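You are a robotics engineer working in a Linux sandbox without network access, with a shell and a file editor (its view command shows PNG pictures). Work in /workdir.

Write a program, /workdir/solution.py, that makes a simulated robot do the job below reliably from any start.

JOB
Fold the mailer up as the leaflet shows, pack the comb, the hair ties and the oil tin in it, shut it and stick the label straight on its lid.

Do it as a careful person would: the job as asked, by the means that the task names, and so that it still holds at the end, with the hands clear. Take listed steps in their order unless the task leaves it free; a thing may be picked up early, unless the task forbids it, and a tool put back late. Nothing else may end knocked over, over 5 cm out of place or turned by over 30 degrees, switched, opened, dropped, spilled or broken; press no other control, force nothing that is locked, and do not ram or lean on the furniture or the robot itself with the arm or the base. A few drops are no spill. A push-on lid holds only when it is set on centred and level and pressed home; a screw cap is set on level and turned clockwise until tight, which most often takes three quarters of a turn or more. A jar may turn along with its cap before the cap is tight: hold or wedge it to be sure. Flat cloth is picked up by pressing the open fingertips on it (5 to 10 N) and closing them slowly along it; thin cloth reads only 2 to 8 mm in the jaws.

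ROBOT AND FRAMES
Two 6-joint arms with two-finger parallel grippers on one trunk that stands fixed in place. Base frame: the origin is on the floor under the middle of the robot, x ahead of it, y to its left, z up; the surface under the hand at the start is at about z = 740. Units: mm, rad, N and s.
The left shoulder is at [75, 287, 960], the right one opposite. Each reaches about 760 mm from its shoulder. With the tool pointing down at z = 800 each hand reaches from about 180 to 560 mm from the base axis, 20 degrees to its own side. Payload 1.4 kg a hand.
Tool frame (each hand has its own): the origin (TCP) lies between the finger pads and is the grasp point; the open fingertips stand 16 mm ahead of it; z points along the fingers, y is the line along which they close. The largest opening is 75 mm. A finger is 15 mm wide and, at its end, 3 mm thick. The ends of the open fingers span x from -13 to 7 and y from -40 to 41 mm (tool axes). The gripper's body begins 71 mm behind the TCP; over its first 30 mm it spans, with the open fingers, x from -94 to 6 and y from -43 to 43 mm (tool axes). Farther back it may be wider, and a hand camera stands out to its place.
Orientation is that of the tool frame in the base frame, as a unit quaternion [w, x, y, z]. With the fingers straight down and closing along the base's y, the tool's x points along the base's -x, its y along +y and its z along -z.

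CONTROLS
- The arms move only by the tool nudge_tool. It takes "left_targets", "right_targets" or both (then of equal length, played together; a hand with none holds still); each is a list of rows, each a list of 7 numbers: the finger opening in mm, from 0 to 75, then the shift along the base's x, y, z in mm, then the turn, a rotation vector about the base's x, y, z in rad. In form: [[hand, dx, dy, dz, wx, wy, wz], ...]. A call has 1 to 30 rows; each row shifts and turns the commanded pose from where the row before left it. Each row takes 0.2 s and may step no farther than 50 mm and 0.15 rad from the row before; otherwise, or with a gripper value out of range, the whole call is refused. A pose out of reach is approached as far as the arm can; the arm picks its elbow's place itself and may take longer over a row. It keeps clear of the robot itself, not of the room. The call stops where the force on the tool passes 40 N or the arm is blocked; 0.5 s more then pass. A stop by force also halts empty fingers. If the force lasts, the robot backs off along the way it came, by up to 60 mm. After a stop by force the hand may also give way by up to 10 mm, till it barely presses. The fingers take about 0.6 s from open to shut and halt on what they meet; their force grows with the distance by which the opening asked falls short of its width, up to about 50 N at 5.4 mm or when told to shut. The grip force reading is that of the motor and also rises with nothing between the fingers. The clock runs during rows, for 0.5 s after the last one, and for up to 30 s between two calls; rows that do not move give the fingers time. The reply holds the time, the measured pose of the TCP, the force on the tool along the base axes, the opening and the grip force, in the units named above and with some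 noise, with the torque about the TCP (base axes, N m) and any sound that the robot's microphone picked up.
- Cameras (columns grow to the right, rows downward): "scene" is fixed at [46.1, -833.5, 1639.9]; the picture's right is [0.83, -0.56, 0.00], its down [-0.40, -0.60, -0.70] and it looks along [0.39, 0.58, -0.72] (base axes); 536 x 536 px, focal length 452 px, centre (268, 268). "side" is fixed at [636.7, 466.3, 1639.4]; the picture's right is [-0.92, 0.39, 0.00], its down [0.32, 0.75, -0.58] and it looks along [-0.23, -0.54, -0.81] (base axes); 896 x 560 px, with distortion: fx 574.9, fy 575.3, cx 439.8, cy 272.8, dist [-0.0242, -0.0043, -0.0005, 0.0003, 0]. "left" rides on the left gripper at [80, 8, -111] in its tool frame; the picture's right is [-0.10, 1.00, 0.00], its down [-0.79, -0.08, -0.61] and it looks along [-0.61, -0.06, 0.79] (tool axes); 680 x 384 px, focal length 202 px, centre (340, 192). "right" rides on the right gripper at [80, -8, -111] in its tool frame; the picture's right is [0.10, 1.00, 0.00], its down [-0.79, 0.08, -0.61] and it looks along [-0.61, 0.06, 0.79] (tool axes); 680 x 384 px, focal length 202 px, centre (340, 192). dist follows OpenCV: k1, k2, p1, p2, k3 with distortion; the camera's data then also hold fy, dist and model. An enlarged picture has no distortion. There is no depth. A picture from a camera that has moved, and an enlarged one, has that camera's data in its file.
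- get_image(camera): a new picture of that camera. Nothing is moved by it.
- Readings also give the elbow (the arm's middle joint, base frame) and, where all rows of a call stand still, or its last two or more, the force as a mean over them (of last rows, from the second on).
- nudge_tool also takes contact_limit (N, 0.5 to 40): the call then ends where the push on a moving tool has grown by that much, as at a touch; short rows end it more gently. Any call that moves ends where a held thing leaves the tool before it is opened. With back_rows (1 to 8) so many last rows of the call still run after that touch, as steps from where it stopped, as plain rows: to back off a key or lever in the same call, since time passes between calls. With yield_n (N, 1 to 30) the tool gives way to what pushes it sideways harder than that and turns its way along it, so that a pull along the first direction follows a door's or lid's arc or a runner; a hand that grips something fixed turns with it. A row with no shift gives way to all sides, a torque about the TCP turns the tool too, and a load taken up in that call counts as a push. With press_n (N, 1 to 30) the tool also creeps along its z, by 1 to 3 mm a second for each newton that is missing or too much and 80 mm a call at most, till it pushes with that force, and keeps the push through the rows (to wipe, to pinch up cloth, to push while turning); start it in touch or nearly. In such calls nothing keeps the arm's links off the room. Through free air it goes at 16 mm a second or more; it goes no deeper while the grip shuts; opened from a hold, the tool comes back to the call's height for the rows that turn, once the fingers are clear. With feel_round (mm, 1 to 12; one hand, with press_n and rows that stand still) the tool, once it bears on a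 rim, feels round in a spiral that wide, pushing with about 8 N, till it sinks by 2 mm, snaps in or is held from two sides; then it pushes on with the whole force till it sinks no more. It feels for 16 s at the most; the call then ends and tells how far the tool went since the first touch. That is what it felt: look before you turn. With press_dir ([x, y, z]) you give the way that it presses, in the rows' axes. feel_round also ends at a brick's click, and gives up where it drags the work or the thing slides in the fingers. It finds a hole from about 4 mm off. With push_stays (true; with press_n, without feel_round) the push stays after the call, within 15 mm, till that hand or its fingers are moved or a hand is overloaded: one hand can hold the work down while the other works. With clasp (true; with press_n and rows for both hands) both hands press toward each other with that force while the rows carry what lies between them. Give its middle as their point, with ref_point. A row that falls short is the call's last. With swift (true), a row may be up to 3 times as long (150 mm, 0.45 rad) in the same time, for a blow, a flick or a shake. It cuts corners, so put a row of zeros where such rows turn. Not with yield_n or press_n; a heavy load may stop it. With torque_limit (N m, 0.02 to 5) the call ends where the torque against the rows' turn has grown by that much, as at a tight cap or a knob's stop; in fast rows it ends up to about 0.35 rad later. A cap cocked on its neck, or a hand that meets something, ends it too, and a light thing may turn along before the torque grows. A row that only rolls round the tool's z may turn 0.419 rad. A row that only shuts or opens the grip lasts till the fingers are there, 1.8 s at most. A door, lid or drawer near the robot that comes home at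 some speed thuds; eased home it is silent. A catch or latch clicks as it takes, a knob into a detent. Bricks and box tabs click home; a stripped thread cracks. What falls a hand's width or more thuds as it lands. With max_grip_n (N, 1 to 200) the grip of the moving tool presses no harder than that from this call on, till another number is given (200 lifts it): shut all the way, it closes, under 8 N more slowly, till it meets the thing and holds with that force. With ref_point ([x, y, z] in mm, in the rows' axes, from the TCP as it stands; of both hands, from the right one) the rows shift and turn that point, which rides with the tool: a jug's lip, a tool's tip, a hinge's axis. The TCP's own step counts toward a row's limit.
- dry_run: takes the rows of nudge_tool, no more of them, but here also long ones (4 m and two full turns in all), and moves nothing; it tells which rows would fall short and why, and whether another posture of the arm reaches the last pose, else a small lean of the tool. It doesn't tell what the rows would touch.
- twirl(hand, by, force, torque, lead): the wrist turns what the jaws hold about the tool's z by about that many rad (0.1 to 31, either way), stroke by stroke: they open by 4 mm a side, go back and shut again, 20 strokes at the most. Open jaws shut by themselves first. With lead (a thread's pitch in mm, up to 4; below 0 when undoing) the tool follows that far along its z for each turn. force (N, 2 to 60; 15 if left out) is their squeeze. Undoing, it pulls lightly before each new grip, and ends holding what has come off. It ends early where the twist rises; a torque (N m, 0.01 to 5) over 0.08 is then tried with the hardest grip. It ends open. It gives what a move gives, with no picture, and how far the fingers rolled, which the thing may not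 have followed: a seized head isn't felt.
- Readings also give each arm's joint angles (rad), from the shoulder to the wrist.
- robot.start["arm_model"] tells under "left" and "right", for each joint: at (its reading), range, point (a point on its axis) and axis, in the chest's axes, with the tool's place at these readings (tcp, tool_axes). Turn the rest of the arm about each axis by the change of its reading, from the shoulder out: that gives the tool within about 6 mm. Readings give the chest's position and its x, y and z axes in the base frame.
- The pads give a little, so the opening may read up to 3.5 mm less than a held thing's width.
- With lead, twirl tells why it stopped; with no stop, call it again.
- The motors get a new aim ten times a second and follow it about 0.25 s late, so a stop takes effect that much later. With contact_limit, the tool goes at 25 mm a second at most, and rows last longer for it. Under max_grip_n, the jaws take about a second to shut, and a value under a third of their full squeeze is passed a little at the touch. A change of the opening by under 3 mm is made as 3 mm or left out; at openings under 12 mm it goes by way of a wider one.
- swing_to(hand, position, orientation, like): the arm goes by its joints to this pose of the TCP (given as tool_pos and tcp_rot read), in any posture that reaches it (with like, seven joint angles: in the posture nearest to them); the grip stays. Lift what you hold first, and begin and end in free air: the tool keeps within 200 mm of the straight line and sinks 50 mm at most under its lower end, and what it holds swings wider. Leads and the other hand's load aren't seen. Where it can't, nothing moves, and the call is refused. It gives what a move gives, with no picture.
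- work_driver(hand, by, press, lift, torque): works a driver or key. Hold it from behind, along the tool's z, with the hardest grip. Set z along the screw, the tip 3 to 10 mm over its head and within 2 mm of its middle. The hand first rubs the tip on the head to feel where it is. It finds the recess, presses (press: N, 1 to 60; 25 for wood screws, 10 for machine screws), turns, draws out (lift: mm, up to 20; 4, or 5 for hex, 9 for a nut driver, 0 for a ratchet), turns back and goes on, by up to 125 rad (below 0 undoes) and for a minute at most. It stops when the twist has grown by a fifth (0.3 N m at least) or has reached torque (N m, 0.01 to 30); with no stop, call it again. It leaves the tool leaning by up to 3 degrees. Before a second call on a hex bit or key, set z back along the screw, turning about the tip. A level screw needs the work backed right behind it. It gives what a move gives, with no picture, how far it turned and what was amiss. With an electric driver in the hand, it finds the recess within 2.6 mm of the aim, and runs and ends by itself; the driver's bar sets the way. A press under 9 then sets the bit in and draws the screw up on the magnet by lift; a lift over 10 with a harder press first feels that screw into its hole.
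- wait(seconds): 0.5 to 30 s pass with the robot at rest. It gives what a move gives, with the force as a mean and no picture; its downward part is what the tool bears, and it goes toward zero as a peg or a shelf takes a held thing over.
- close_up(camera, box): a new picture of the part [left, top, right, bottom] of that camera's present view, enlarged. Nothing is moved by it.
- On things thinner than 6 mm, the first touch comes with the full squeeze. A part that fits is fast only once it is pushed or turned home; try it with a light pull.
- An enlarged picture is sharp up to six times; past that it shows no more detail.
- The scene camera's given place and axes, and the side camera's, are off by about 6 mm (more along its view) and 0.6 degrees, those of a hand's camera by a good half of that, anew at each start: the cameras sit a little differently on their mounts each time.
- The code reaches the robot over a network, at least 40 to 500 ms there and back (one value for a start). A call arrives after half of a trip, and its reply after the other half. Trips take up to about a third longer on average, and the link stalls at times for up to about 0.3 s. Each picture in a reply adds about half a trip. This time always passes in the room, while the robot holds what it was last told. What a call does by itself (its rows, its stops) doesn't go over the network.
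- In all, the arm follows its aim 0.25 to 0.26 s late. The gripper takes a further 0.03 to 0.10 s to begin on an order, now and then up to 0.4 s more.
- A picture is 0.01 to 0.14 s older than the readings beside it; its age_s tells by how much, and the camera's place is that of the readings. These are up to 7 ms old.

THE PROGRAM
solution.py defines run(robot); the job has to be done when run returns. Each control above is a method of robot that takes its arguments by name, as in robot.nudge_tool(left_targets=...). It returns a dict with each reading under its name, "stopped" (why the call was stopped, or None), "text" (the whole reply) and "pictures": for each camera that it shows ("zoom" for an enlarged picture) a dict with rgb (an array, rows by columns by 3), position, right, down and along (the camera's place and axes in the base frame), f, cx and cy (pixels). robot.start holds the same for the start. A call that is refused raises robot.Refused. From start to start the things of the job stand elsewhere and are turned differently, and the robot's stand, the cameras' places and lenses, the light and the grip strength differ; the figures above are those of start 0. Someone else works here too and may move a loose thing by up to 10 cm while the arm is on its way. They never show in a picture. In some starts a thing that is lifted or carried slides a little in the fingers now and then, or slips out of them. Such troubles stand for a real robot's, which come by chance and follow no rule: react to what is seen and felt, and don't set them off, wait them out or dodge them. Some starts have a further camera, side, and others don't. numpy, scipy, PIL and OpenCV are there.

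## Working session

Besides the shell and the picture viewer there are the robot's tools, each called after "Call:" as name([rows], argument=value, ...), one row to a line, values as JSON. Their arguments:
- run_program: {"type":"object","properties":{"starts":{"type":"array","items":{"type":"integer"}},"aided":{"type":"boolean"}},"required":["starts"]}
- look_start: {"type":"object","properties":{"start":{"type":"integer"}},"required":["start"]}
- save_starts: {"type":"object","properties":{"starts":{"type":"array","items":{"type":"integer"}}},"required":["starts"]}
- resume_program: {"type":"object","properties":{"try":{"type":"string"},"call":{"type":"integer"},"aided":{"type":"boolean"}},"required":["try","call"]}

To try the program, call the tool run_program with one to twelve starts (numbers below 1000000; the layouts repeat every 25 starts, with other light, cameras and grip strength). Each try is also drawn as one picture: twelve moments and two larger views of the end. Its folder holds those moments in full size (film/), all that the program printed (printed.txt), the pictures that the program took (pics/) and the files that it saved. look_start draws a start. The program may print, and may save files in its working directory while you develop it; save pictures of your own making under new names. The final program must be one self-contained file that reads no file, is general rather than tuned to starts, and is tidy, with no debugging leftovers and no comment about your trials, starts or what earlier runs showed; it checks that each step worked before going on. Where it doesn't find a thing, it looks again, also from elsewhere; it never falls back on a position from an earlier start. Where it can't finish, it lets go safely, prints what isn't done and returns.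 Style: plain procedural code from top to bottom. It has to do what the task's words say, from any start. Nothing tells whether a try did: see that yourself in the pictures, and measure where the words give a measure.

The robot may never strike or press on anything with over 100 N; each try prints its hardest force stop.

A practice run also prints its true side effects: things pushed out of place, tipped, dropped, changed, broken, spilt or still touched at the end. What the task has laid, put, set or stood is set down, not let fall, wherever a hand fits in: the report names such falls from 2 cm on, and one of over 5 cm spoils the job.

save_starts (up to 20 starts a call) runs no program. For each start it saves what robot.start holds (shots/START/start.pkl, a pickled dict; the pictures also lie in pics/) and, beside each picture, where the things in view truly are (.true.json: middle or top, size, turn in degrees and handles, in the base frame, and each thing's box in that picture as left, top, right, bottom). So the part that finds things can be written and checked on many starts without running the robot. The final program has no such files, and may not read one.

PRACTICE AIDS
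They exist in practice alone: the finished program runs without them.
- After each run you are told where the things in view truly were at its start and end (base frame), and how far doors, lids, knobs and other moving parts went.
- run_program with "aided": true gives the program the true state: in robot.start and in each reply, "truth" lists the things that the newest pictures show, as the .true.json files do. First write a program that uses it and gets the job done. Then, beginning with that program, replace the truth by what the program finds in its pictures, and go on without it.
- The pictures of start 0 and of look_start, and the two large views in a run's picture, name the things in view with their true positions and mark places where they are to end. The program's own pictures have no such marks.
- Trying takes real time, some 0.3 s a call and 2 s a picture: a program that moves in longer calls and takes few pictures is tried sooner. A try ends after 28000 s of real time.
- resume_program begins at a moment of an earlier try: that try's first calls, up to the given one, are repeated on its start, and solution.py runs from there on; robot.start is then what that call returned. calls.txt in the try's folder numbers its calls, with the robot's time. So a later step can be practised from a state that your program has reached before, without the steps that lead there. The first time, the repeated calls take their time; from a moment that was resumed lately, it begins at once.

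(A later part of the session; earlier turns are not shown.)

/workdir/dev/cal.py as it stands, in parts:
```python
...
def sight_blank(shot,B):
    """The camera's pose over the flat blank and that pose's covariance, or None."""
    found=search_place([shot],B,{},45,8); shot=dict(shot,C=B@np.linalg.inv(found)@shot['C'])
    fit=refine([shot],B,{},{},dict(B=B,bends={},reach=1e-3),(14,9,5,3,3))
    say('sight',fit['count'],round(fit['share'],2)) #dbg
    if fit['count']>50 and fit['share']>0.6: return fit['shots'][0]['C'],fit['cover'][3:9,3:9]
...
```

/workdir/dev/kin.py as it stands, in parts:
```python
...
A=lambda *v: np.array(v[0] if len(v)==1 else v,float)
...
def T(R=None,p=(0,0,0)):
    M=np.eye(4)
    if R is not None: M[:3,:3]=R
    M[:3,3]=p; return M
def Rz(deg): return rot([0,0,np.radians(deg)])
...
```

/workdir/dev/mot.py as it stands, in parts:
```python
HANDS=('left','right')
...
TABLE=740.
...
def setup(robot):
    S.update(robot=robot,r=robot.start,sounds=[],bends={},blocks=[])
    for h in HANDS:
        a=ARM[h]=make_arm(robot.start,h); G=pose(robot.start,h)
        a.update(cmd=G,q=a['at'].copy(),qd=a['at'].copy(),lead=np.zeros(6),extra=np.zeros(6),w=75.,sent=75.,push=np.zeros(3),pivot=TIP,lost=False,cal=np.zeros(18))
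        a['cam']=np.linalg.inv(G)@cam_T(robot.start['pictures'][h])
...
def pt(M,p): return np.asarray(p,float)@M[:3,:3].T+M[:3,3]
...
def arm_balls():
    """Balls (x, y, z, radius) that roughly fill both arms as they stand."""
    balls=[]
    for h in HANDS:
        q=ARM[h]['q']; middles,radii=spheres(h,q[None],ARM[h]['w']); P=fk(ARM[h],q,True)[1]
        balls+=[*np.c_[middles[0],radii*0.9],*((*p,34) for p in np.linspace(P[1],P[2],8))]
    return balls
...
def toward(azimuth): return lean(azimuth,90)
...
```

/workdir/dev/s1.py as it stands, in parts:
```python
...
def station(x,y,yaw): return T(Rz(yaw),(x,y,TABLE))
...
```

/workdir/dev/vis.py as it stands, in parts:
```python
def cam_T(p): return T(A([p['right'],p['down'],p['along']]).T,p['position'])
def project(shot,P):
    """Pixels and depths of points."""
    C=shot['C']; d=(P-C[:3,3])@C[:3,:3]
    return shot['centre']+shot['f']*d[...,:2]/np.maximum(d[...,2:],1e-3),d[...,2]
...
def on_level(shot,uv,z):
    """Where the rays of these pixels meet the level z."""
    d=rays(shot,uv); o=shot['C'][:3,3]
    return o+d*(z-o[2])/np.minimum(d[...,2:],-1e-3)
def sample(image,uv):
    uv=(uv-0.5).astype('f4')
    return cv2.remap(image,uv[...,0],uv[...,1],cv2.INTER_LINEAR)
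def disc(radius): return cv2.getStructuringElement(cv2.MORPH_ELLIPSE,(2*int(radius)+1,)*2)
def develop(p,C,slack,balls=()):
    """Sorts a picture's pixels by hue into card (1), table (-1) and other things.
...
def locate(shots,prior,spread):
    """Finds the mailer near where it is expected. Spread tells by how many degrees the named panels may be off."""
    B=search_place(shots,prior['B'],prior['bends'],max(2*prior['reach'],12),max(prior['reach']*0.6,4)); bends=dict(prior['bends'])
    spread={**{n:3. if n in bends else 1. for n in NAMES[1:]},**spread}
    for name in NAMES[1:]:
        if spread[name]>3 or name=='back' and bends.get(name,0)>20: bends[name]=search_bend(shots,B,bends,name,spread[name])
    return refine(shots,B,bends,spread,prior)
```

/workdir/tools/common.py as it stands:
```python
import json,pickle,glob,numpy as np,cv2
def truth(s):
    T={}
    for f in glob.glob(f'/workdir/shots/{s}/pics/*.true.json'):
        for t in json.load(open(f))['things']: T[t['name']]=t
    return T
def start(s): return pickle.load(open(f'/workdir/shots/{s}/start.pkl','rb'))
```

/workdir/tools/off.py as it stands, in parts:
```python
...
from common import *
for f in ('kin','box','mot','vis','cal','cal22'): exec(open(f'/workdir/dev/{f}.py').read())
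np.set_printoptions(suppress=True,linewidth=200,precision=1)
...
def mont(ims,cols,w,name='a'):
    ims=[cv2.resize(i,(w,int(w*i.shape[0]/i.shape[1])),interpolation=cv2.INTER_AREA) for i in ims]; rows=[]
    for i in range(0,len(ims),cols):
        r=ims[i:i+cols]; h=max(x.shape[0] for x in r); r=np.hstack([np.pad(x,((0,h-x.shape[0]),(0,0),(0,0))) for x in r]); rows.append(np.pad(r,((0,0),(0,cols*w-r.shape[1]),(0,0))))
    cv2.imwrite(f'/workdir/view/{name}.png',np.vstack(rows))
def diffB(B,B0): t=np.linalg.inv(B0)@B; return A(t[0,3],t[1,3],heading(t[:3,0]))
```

View /workdir/view/a.png

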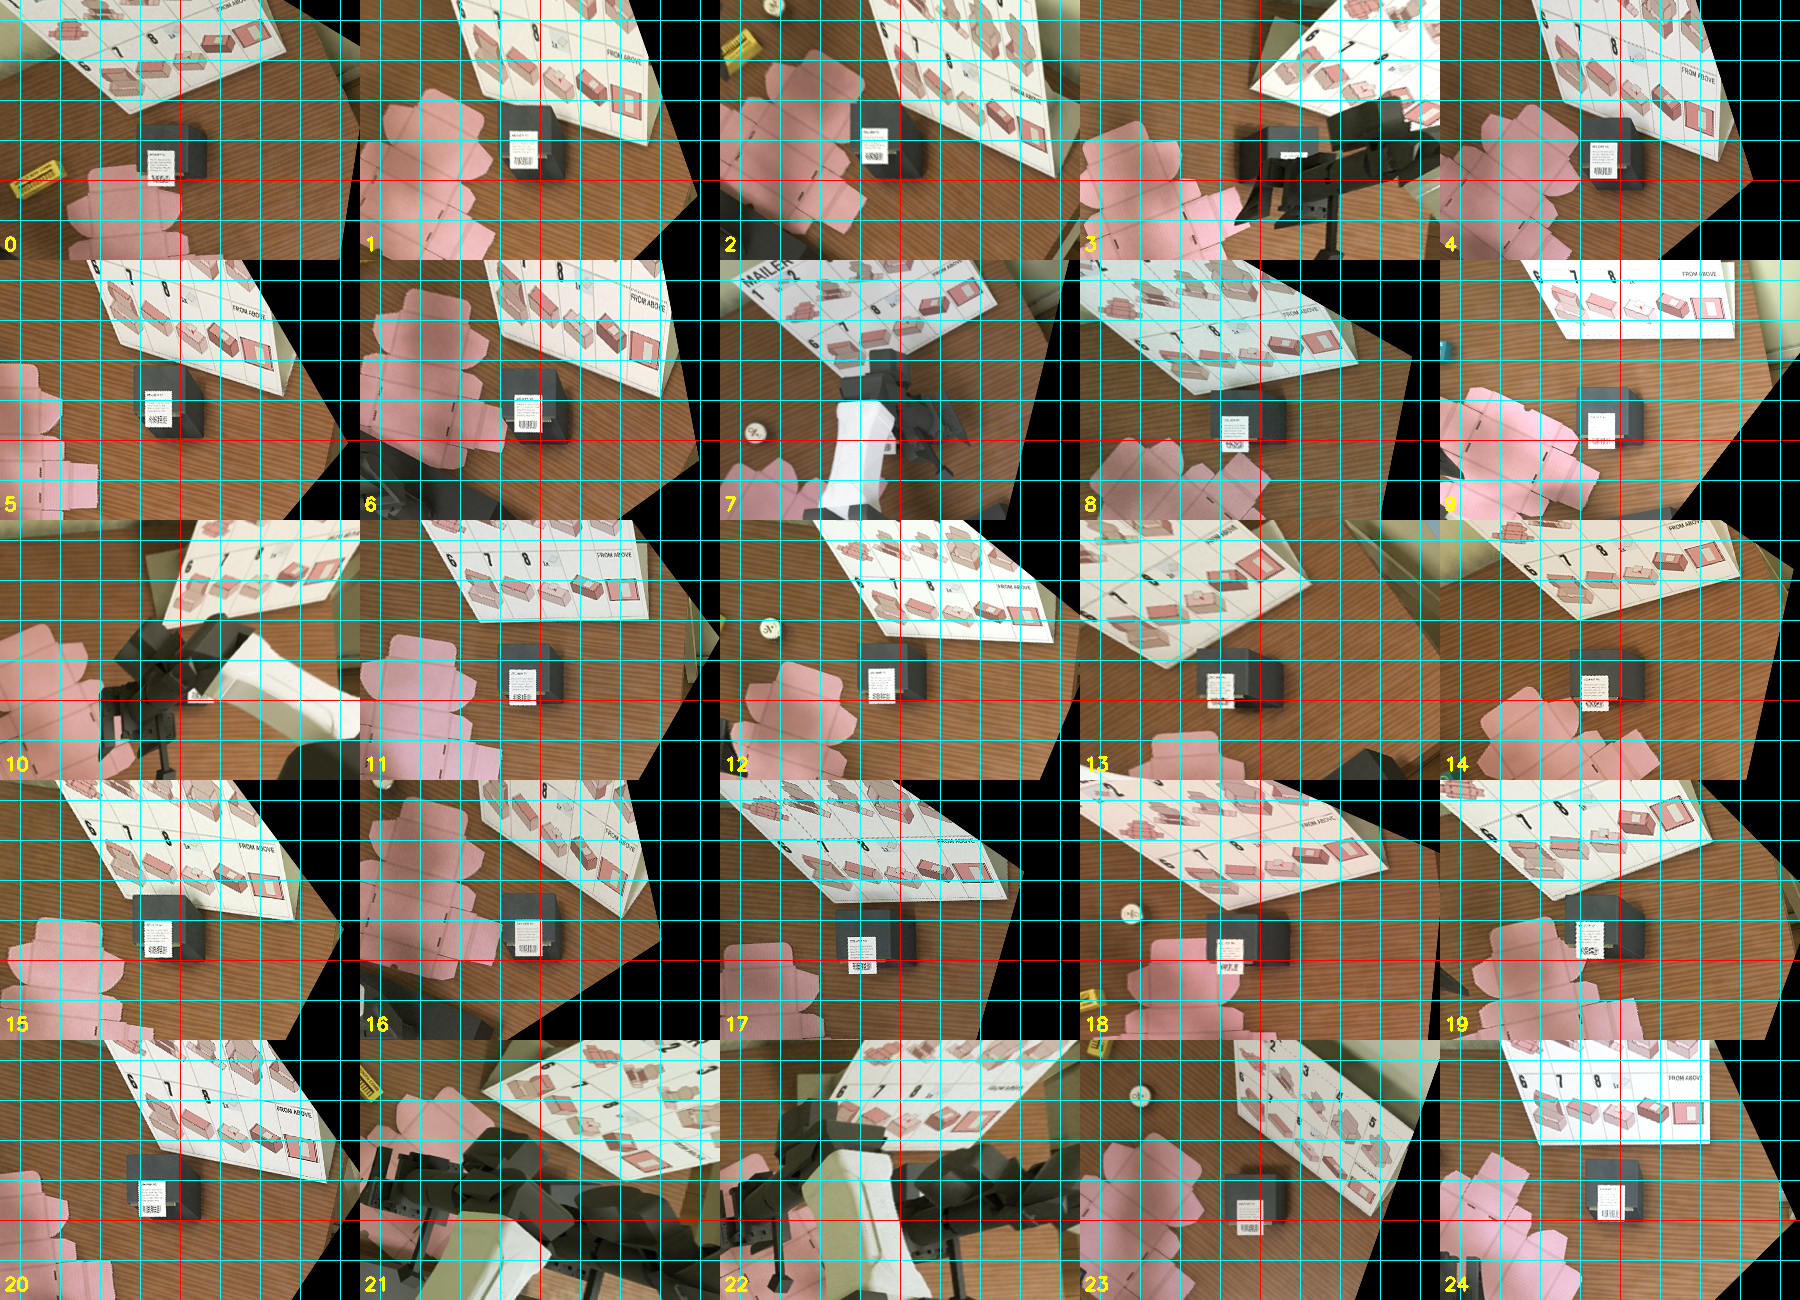

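```bash
cd /workdir
cat > dev/goods.py <<'E'
SIZES={'comb':(125,40,16),'hair ties':(75,48,16),'oil tin':(52,52,18),'label':(80,60,75)}
def colour_of(shot,name):
    """The pixels that have this thing's colour."""
    hue,sat,value=cv2.split(cv2.cvtColor(shot['rgb'],cv2.COLOR_RGB2HSV)); blue=shot['rgb'][...,2]; table=shot['kind']<0
    if name=='comb': return (hue>40)&(hue<75)&(sat>0.42)
    if name=='hair ties': return (hue>135)&(hue<215)&(sat>0.28)&(value>20)
    dull=np.median(blue[table]) if table.any() else 80
    return (blue>min(1.45*dull,170))&(sat<0.33)&((hue>32)&(hue<300)|(sat<0.07))
def blobs(shot,name):
    """Patches of this thing's colour: how badly each fits its size, and its frame on the table."""
    length,width,height=SIZES[name]; boxy=name in ('comb','hair ties'); z=TABLE+(height/2 if boxy else height); found=[]
    mask=cv2.morphologyEx(colour_of(shot,name).astype('u1'),cv2.MORPH_CLOSE,disc(1))
    for outline in cv2.findContours(mask,cv2.RETR_EXTERNAL,cv2.CHAIN_APPROX_NONE)[0]:
        if len(outline)<25: continue
        uv=cv2.convexHull(outline)[:,0]+0.5; uv+=0.5*np.sign(uv-uv.mean(0)); hull=on_level(shot,uv,z)[:,:2].astype('f4')
        (x,y),(a,b),yaw=cv2.minAreaRect(hull); F=station(x,y,yaw if a>b else yaw+90); eye=pt(np.linalg.inv(F),shot['C'][:3,3])
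        if not (150<x<950 and abs(y)<750) or (uv<2).any() or (uv>shot['size']-2).any(): continue
        sides=np.abs(eye[:2])/eye[2]*height*boxy; area=(length*width+length*sides[1]+width*sides[0])*(np.pi/4 if name=='oil tin' else 1)
        misfit=abs(max(a,b)-length-sides[0])+abs(min(a,b)-width-sides[1])+25*abs(cv2.contourArea(hull)/area-1)
        found.append((misfit+0.7*np.linalg.norm(eye)/shot['f'],F))
    return found
def spot(shots,name):
    """The frame of one of the goods or of the label, or None. The label's y points into the feeder."""
    best=14,None
    for shot in shots:
        for misfit,F in blobs(shot,name):
            if name=='label':
                ends=sample(shot['rgb'],project(shot,pt(F,[[(s*x,y,75) for x in (55,70,85) for y in (-20,0,20)] for s in (0.2,1,-1)]))[0])[...,0]
                white,ahead,behind=np.median(ends,1); F=F@T(Rz(-90 if ahead<behind else 90)); misfit+=99*(min(ahead,behind)>0.6*white)
            elif name=='oil tin':
                ring=pt(F,[toward(a)*45+(0,0,9) for a in range(0,360,20)]); misfit+=10*(sample(shot['kind'],project(shot,ring)[0][None])==0).mean()
            if misfit<best[0]: best=misfit,F
    S['misfit']=best[0] #dbg
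    return best[1]
E
python3 - <<'E'
s=open('/workdir/dev/mot.py').read()
s+="def station(x,y,yaw): return T(Rz(yaw),(x,y,TABLE))\n"
open('/workdir/dev/mot.py','w').write(s)
E
sed -i "s/'vis','cal',/'vis','cal','goods',/" tools/off.py
cat > tools/v11.py <<'E'
from off import *
import off
off.say=lambda *a:0
for s in range(25):
    st=start(s); t=truth(s); Bt=station(*t['mailer']['centre'][:2],t['mailer']['yaw']); shots={}
    class R_: start=st
    setup(R_)
    for c in ('scene','left','right'):
        p=st['pictures'][c]; sh=develop(p,cam_T(p),(15,4) if c in HANDS else (6,.6),arm_balls()); r=sight_blank(sh,Bt)
        if r: sh['C']=r[0]; shots[c]=sh
    o='%2d'%s
    for n in SIZES:
        o+=' |'
        for c in ('scene','right' if n=='label' else 'left'):
            F=spot([shots[c]],n) if c in shots else None
            if F is None: o+='     --     '; continue
            d=diffB(F,station(*t[n]['centre'][:2],t[n]['yaw'])); m=360 if n=='label' else 180
            o+=' %3.0f %3.0f (%2.0f)'%(np.hypot(*d[:2]),0 if n=='oil tin' else (d[2]+m/2)%m-m/2,S['misfit'])
    print(o)
E
cd tools && python3 v11.py
```

```text
 0 |     --          --      |     --        1   2 ( 5) |     --          --      |     --          --     
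 1 |     --          --      |   2   1 (10)   2  -0 ( 7) |     --        4   0 (11) |     --          --     
 2 |     --          --      |     --        7  -1 ( 6) |   5   0 (12)     --      |     --          --     
 3 |     --        3   0 ( 5) |   2   2 (12)     --      |   3   0 (12)   2   0 ( 9) |     --          --     
 4 |     --          --      |   2   2 ( 8)   4  -1 ( 7) |   5   0 (13)     --      |     --          --     
 5 |     --          --      |     --          --      |     --          --      |     --          --     
 6 |     --          --      |   1   0 (11)   1  -0 ( 3) |     --        2   0 (13) |     --          --     
 7 |     --          --      |   1  -3 ( 6)     --      |   2   0 (11)     --      |     --          --     
 8 |     --          --      |   3   3 ( 8)   1  -1 ( 2) |     --        3   0 ( 4) |     --          --     
 9 |     --          --      |   5   1 ( 5)     --      |   4   0 (11)   3   0 ( 8) |     --          --     
10 |     --        5   1 ( 7) |   2  -1 (10)     --      |   5   0 (13)   2   0 ( 7) |     --          --     
11 |     --          --      |   1  -1 ( 5)     --      |   2   0 ( 8)   2   0 ( 7) |     --          --     
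12 |     --          --      |     --        3   0 ( 5) |   4   0 (11)     --      |     --          --     
13 |   3   1 ( 6)   2   1 ( 9) |     --        4   1 (13) |     --        2   0 ( 4) |     --          --     
14 |   1  -1 ( 6)     --      |   2   3 ( 9)   1  -0 ( 7) |     --        3   0 ( 5) |     --          --     
15 |     --          --      |     --        3   0 ( 4) |     --          --      |     --          --     
16 |     --        6  -3 (14) |   2  -2 ( 5)   5  -1 ( 5) |   5   0 (11)     --      |     --          --     
17 |     --          --      |   4  -1 ( 5)   1  -0 ( 6) |   3   0 ( 8)     --      |     --          --     
18 |   1  -1 ( 6)     --      |     --        3  -0 ( 6) |   5   0 ( 9)   5   0 ( 8) |     --          --     
19 |     --          --      |   3  -1 ( 8)   3   0 ( 3) |     --          --      |     --          --     
20 |     --          --      |   2  -2 (13)     --      |   5   0 (13)     --      |     --          --     
21 |   2  -1 ( 8)     --      |   2   1 ( 6)   1  -1 ( 4) |   0   0 ( 5)     --      |     --          --     
22 |     --          --      |     --        2  -0 ( 4) |   3   0 (12)   4   0 ( 3) |     --          --     
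23 |   1   1 (12)     --      |   1   0 ( 3)     --      |   2   0 ( 9)     --      |     --          --     
24 |     --          --      |     --        4   1 ( 2) |   3   0 (10)     --      |     --          --     
```

```bash
cd /workdir/tools && cat > v12.py <<'E'
from off import *
import off
off.say=lambda *a:0
ims=[]
for s in (0,2,5,9,15,19,20,24):
    st=start(s); t=truth(s); p=st['pictures']['scene']; sh=develop(p,cam_T(p),(6,.6)); sh['C']=sight_blank(sh,station(*t['mailer']['centre'][:2],t['mailer']['yaw']))[0]
    for n in SIZES:
        u=project(sh,A(t[n]['centre']))[0].astype(int); c=np.s_[max(0,u[1]-30):u[1]+30,max(0,u[0]-36):u[0]+36]
        ims+=[p['rgb'][c][...,::-1],np.repeat(colour_of(sh,n)[c][...,None]*np.uint8(255),3,2)]
        if n=='label': print(s,[(round(m),diffB(F,station(*t[n]['centre'][:2],t[n]['yaw']))) for m,F in sorted(blobs(sh,n),key=lambda x:x[0])[:1]])
mont(ims,8,220)
E
python3 v12.py
```

```text
0 [(58, array([  0.7,  -0.8, 177.9]))]
2 [(52, array([  0.1,  -9.1, 178.9]))]
5 [(75, array([ -2.3,   2.1, 169.4]))]
9 [(54, array([-515. ,  -94.7,  132.9]))]
15 [(49, array([-674.4,   -1.8,  158.8]))]
19 [(54, array([-473.9, -271.9,  -81.8]))]
20 [(45, array([-570.9,  -38.7,  145.5]))]
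24 [(56, array([-412.5,  113.4,  135.9]))]
```

View /workdir/view/a.png

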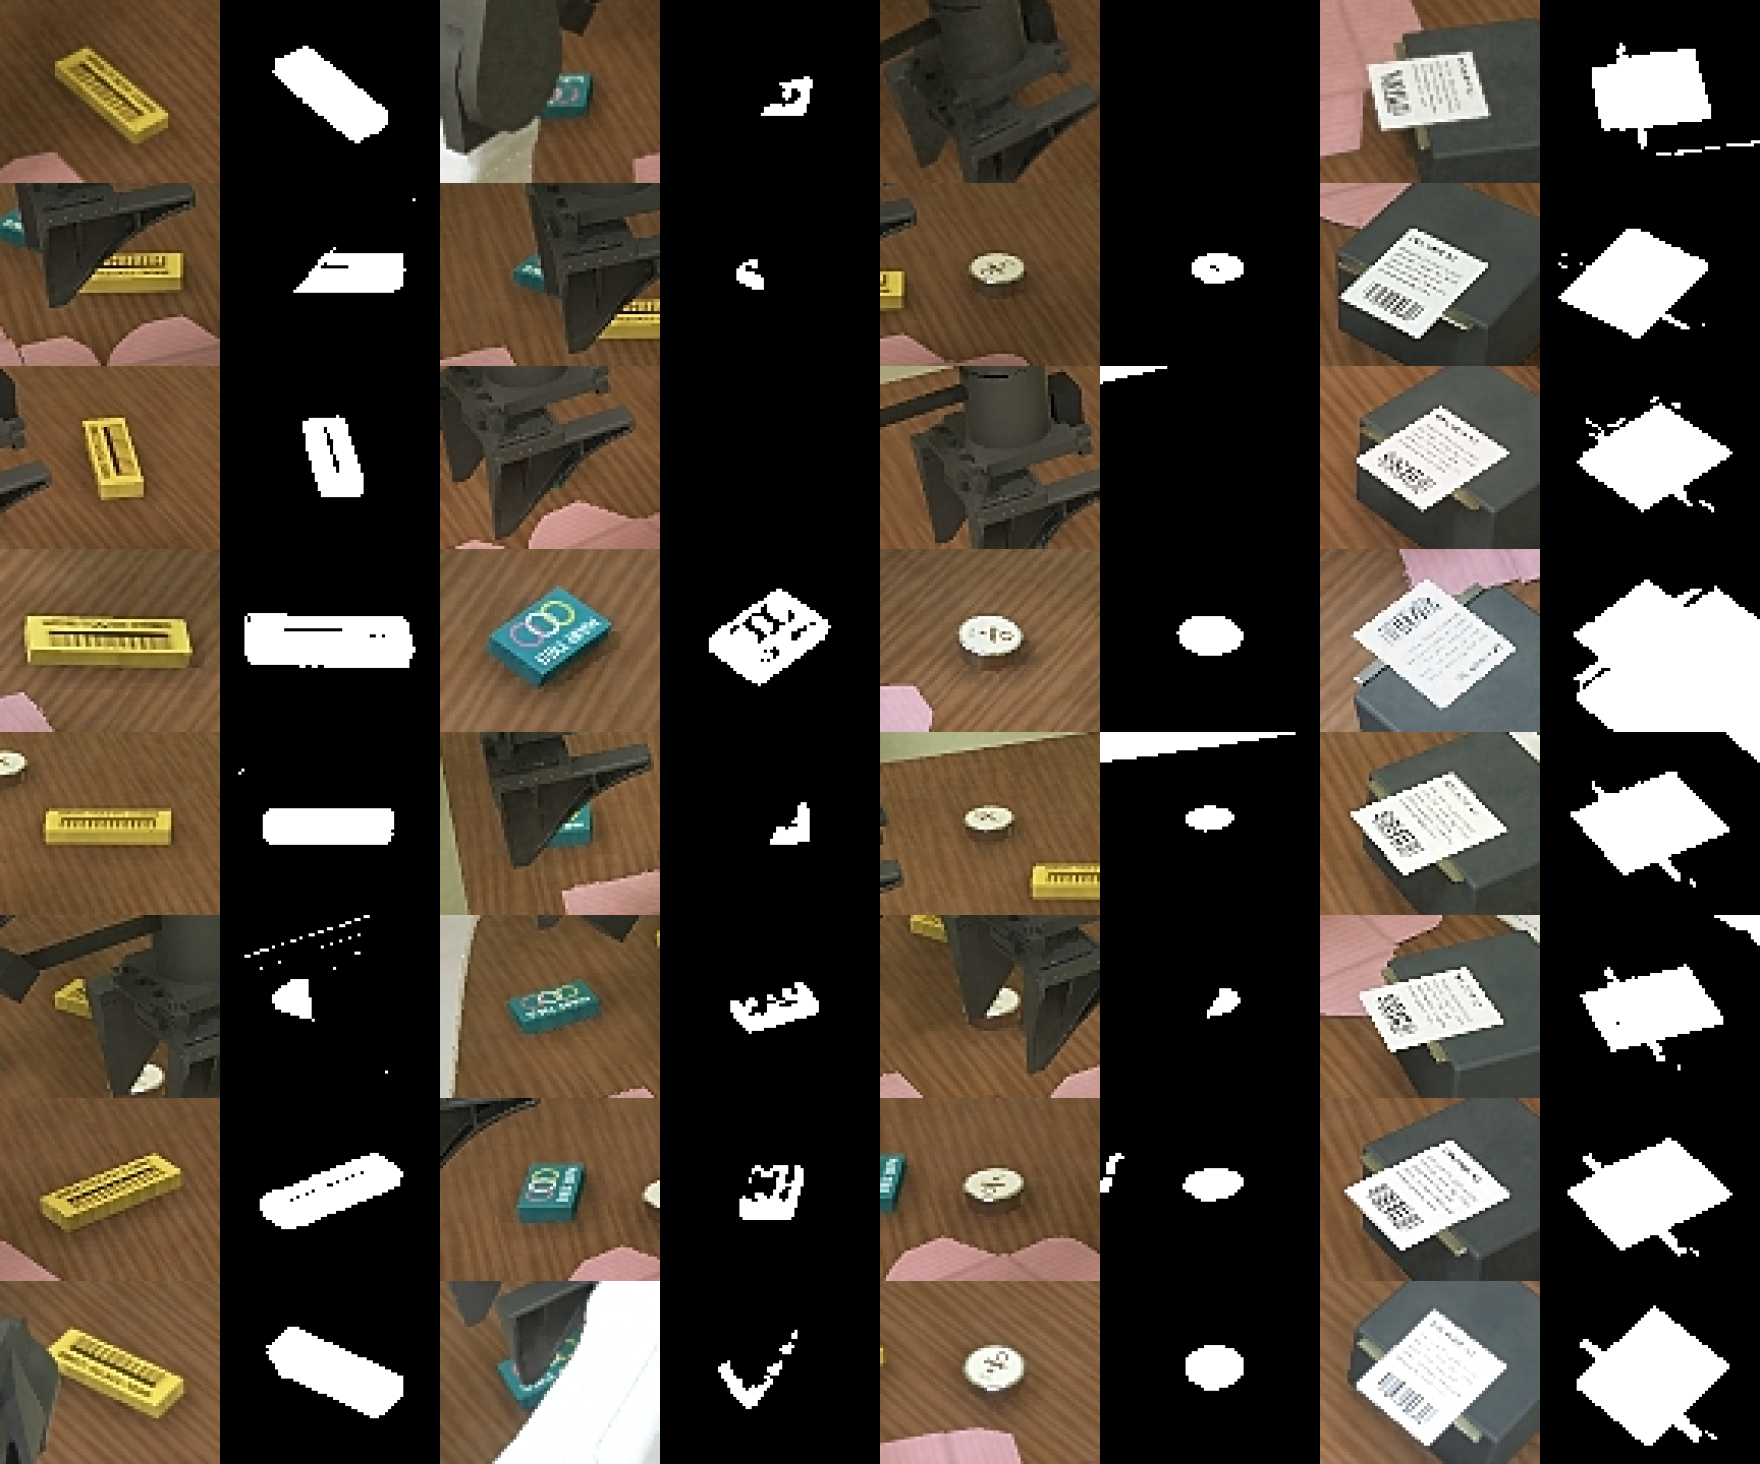

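```bash
cd /workdir && python3 - <<'E'
s=open('dev/goods.py').read()
a=s.index("def colour_of("); b=s.index("def blobs")
s=s[:a]+'''def colour_masks(shot,name):
    """The pixels that have this thing's colour, by looser and stricter measures."""
    red,green,blue=cv2.split(shot['rgb']); table=shot['kind']<0
    if name=='comb': return [(2*green-red-blue>level*(green+30))&(red>0.9*green) for level in (0.14,0.21,0.28)]
    if name=='hair ties': return [green-red>level*(green+30) for level in (0.08,0.2)]
    pale=(blue>0.62*red)&(green>0.89*red); dull=np.median(blue[table]) if table.any() else 80
    return [pale&(blue>min(level*dull,top)) for level,top in ((1.4,150),(1.8,185),(2.3,215),(2.9,240))]
'''+s[b:]
s=s.replace("""    mask=cv2.morphologyEx(colour_of(shot,name).astype('u1'),cv2.MORPH_CLOSE,disc(1))
    for outline in cv2.findContours(mask,cv2.RETR_EXTERNAL,cv2.CHAIN_APPROX_NONE)[0]:
        if len(outline)<25: continue
        uv=cv2.convexHull(outline)[:,0]+0.5; uv+=0.5*np.sign(uv-uv.mean(0)); hull""","""    outlines=[]
    for mask in colour_masks(shot,name):
        mask=cv2.morphologyEx(mask.astype('u1'),cv2.MORPH_CLOSE,disc(1))
        cv2.fillPoly(mask,cv2.findContours(mask,cv2.RETR_EXTERNAL,cv2.CHAIN_APPROX_SIMPLE)[0],1)
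        mask=cv2.morphologyEx(mask,cv2.MORPH_OPEN,disc(0 if boxy else 1+2.5*shot['f']/max(shot['C'][2,3]-z,100)))
        outlines+=cv2.findContours(mask,cv2.RETR_EXTERNAL,cv2.CHAIN_APPROX_NONE)[0]
    for outline in outlines:
        if len(outline)<25: continue
        uv=cv2.convexHull(outline)[:,0]+0.5; hull""")
open('dev/goods.py','w').write(s)
E
cd tools; python3 v11.py
```

```text
 0 |   4   1 ( 7)   5   0 ( 8) |     --        1   0 ( 4) |     --          --      |   3  -0 ( 4)   2   0 ( 5)
 1 |     --          --      |   2   1 ( 6)   2  -0 ( 5) |   4   0 (10)   4   0 ( 6) |   2   1 ( 4)     --     
 2 |     --        9  -1 ( 6) |     --        7  -1 ( 5) |   5   0 (12)     --      |  11  -1 ( 6)   2  -1 ( 4)
 3 |     --        4   0 ( 3) |   2  -0 ( 5)   3  -1 ( 9) |   3   0 ( 5)   2   0 ( 6) |   2  -1 ( 3)     --     
 4 |   1   0 ( 6)     --      |   2  -0 ( 7)   4  -0 ( 5) |   5   0 ( 5)     --      |   3  -0 ( 4)   2  -1 ( 4)
 5 |   5   1 ( 9)     --      |     --          --      |     --          --      |   1   0 ( 5)   1  -1 ( 6)
 6 |     --          --      |   2   1 ( 6)   1   0 ( 3) |     --        2   0 ( 4) |   1   0 ( 3)   1   0 ( 4)
 7 |   2  -0 (11)   5  -1 ( 5) |   1  -1 ( 4)     --      |   3   0 ( 4)     --      |   2  -0 ( 4)     --     
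 8 |   3  -1 (12)     --      |   3   0 (10)   1  -1 ( 3) |     --        2   0 ( 2) |   2  -0 ( 3)   1 179 (10)
 9 |   5   1 ( 5)   0   1 ( 8) |   5   1 ( 3)   3   1 (10) |   3   0 ( 6)   2   0 ( 3) |   2   0 ( 2)   2   0 ( 2)
10 |     --        4   0 ( 3) |   0  -0 ( 7)     --      |   3   0 ( 6)   3   0 ( 7) |   2   0 ( 3)   3   0 ( 7)
11 |   4  -1 ( 8)   2   0 ( 9) |   2   1 ( 6)     --      |   3   0 (11)   1   0 ( 3) |   1   0 ( 3)     --     
12 |   3   1 (14)   4  -0 ( 5) |     --        3  -0 ( 5) |   4   0 ( 8)     --      |   3   0 ( 3)     --     
13 |   4   2 (11)   3   1 ( 9) |     --        3   1 ( 9) |     --        2   0 ( 5) |   7   0 ( 3)     --     
14 |   1  -1 ( 5)   3   1 (10) |   1  -1 ( 6)   1  -2 ( 4) |     --        2   0 ( 3) |   2   0 ( 3)   1 178 (10)
15 |   3   0 ( 8)     --      |     --        4   1 ( 3) |   5   0 ( 7)   6   0 ( 4) |   3   1 ( 3)     --     
16 |     --        6  -1 ( 6) |   3   0 ( 4)   5  -0 ( 3) |   4   0 ( 4)     --      |   1  -0 ( 4)   1  -0 ( 5)
17 |  12  -2 ( 8)   1   0 ( 8) |   5  -0 ( 5)   1  -2 ( 6) |   5   0 ( 6)   5   0 ( 4) |   3   0 ( 6)   3   1 ( 9)
18 |   1   1 ( 7)   2  -0 ( 9) |     --        4  -1 ( 6) |     --        3   0 ( 4) |   4   0 ( 4)     --     
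19 |     --          --      |   3  -1 ( 4)   3   0 ( 3) |     --        3   0 ( 6) |   2  -0 ( 5)   3  -1 ( 5)
20 |   2   0 ( 4)     --      |   1  -1 ( 7)   5  -3 ( 6) |   5   0 ( 9)     --      |   3   0 ( 4)     --     
21 |   2  -0 ( 3)   2  -0 ( 6) |   1  -1 ( 7)   1  -1 ( 3) |   0   0 (11)     --      |   0   0 (11)   2   0 ( 7)
22 |   6   0 ( 6)   2   0 ( 8) |   3  -0 (10)   2   0 ( 4) |   2   0 ( 2)   3   0 ( 6) |   2   0 ( 2)   2   0 (10)
23 |   1   1 ( 5)     --      |   1   0 ( 3)   4   2 (11) |   2   0 ( 3)   4   0 ( 5) |   2   1 ( 3)     --     
24 |   5  -2 ( 9)     --      |   5   1 (13)   5  -1 ( 3) |   3   0 ( 7)     --      |   2  -0 ( 4)     --     
```

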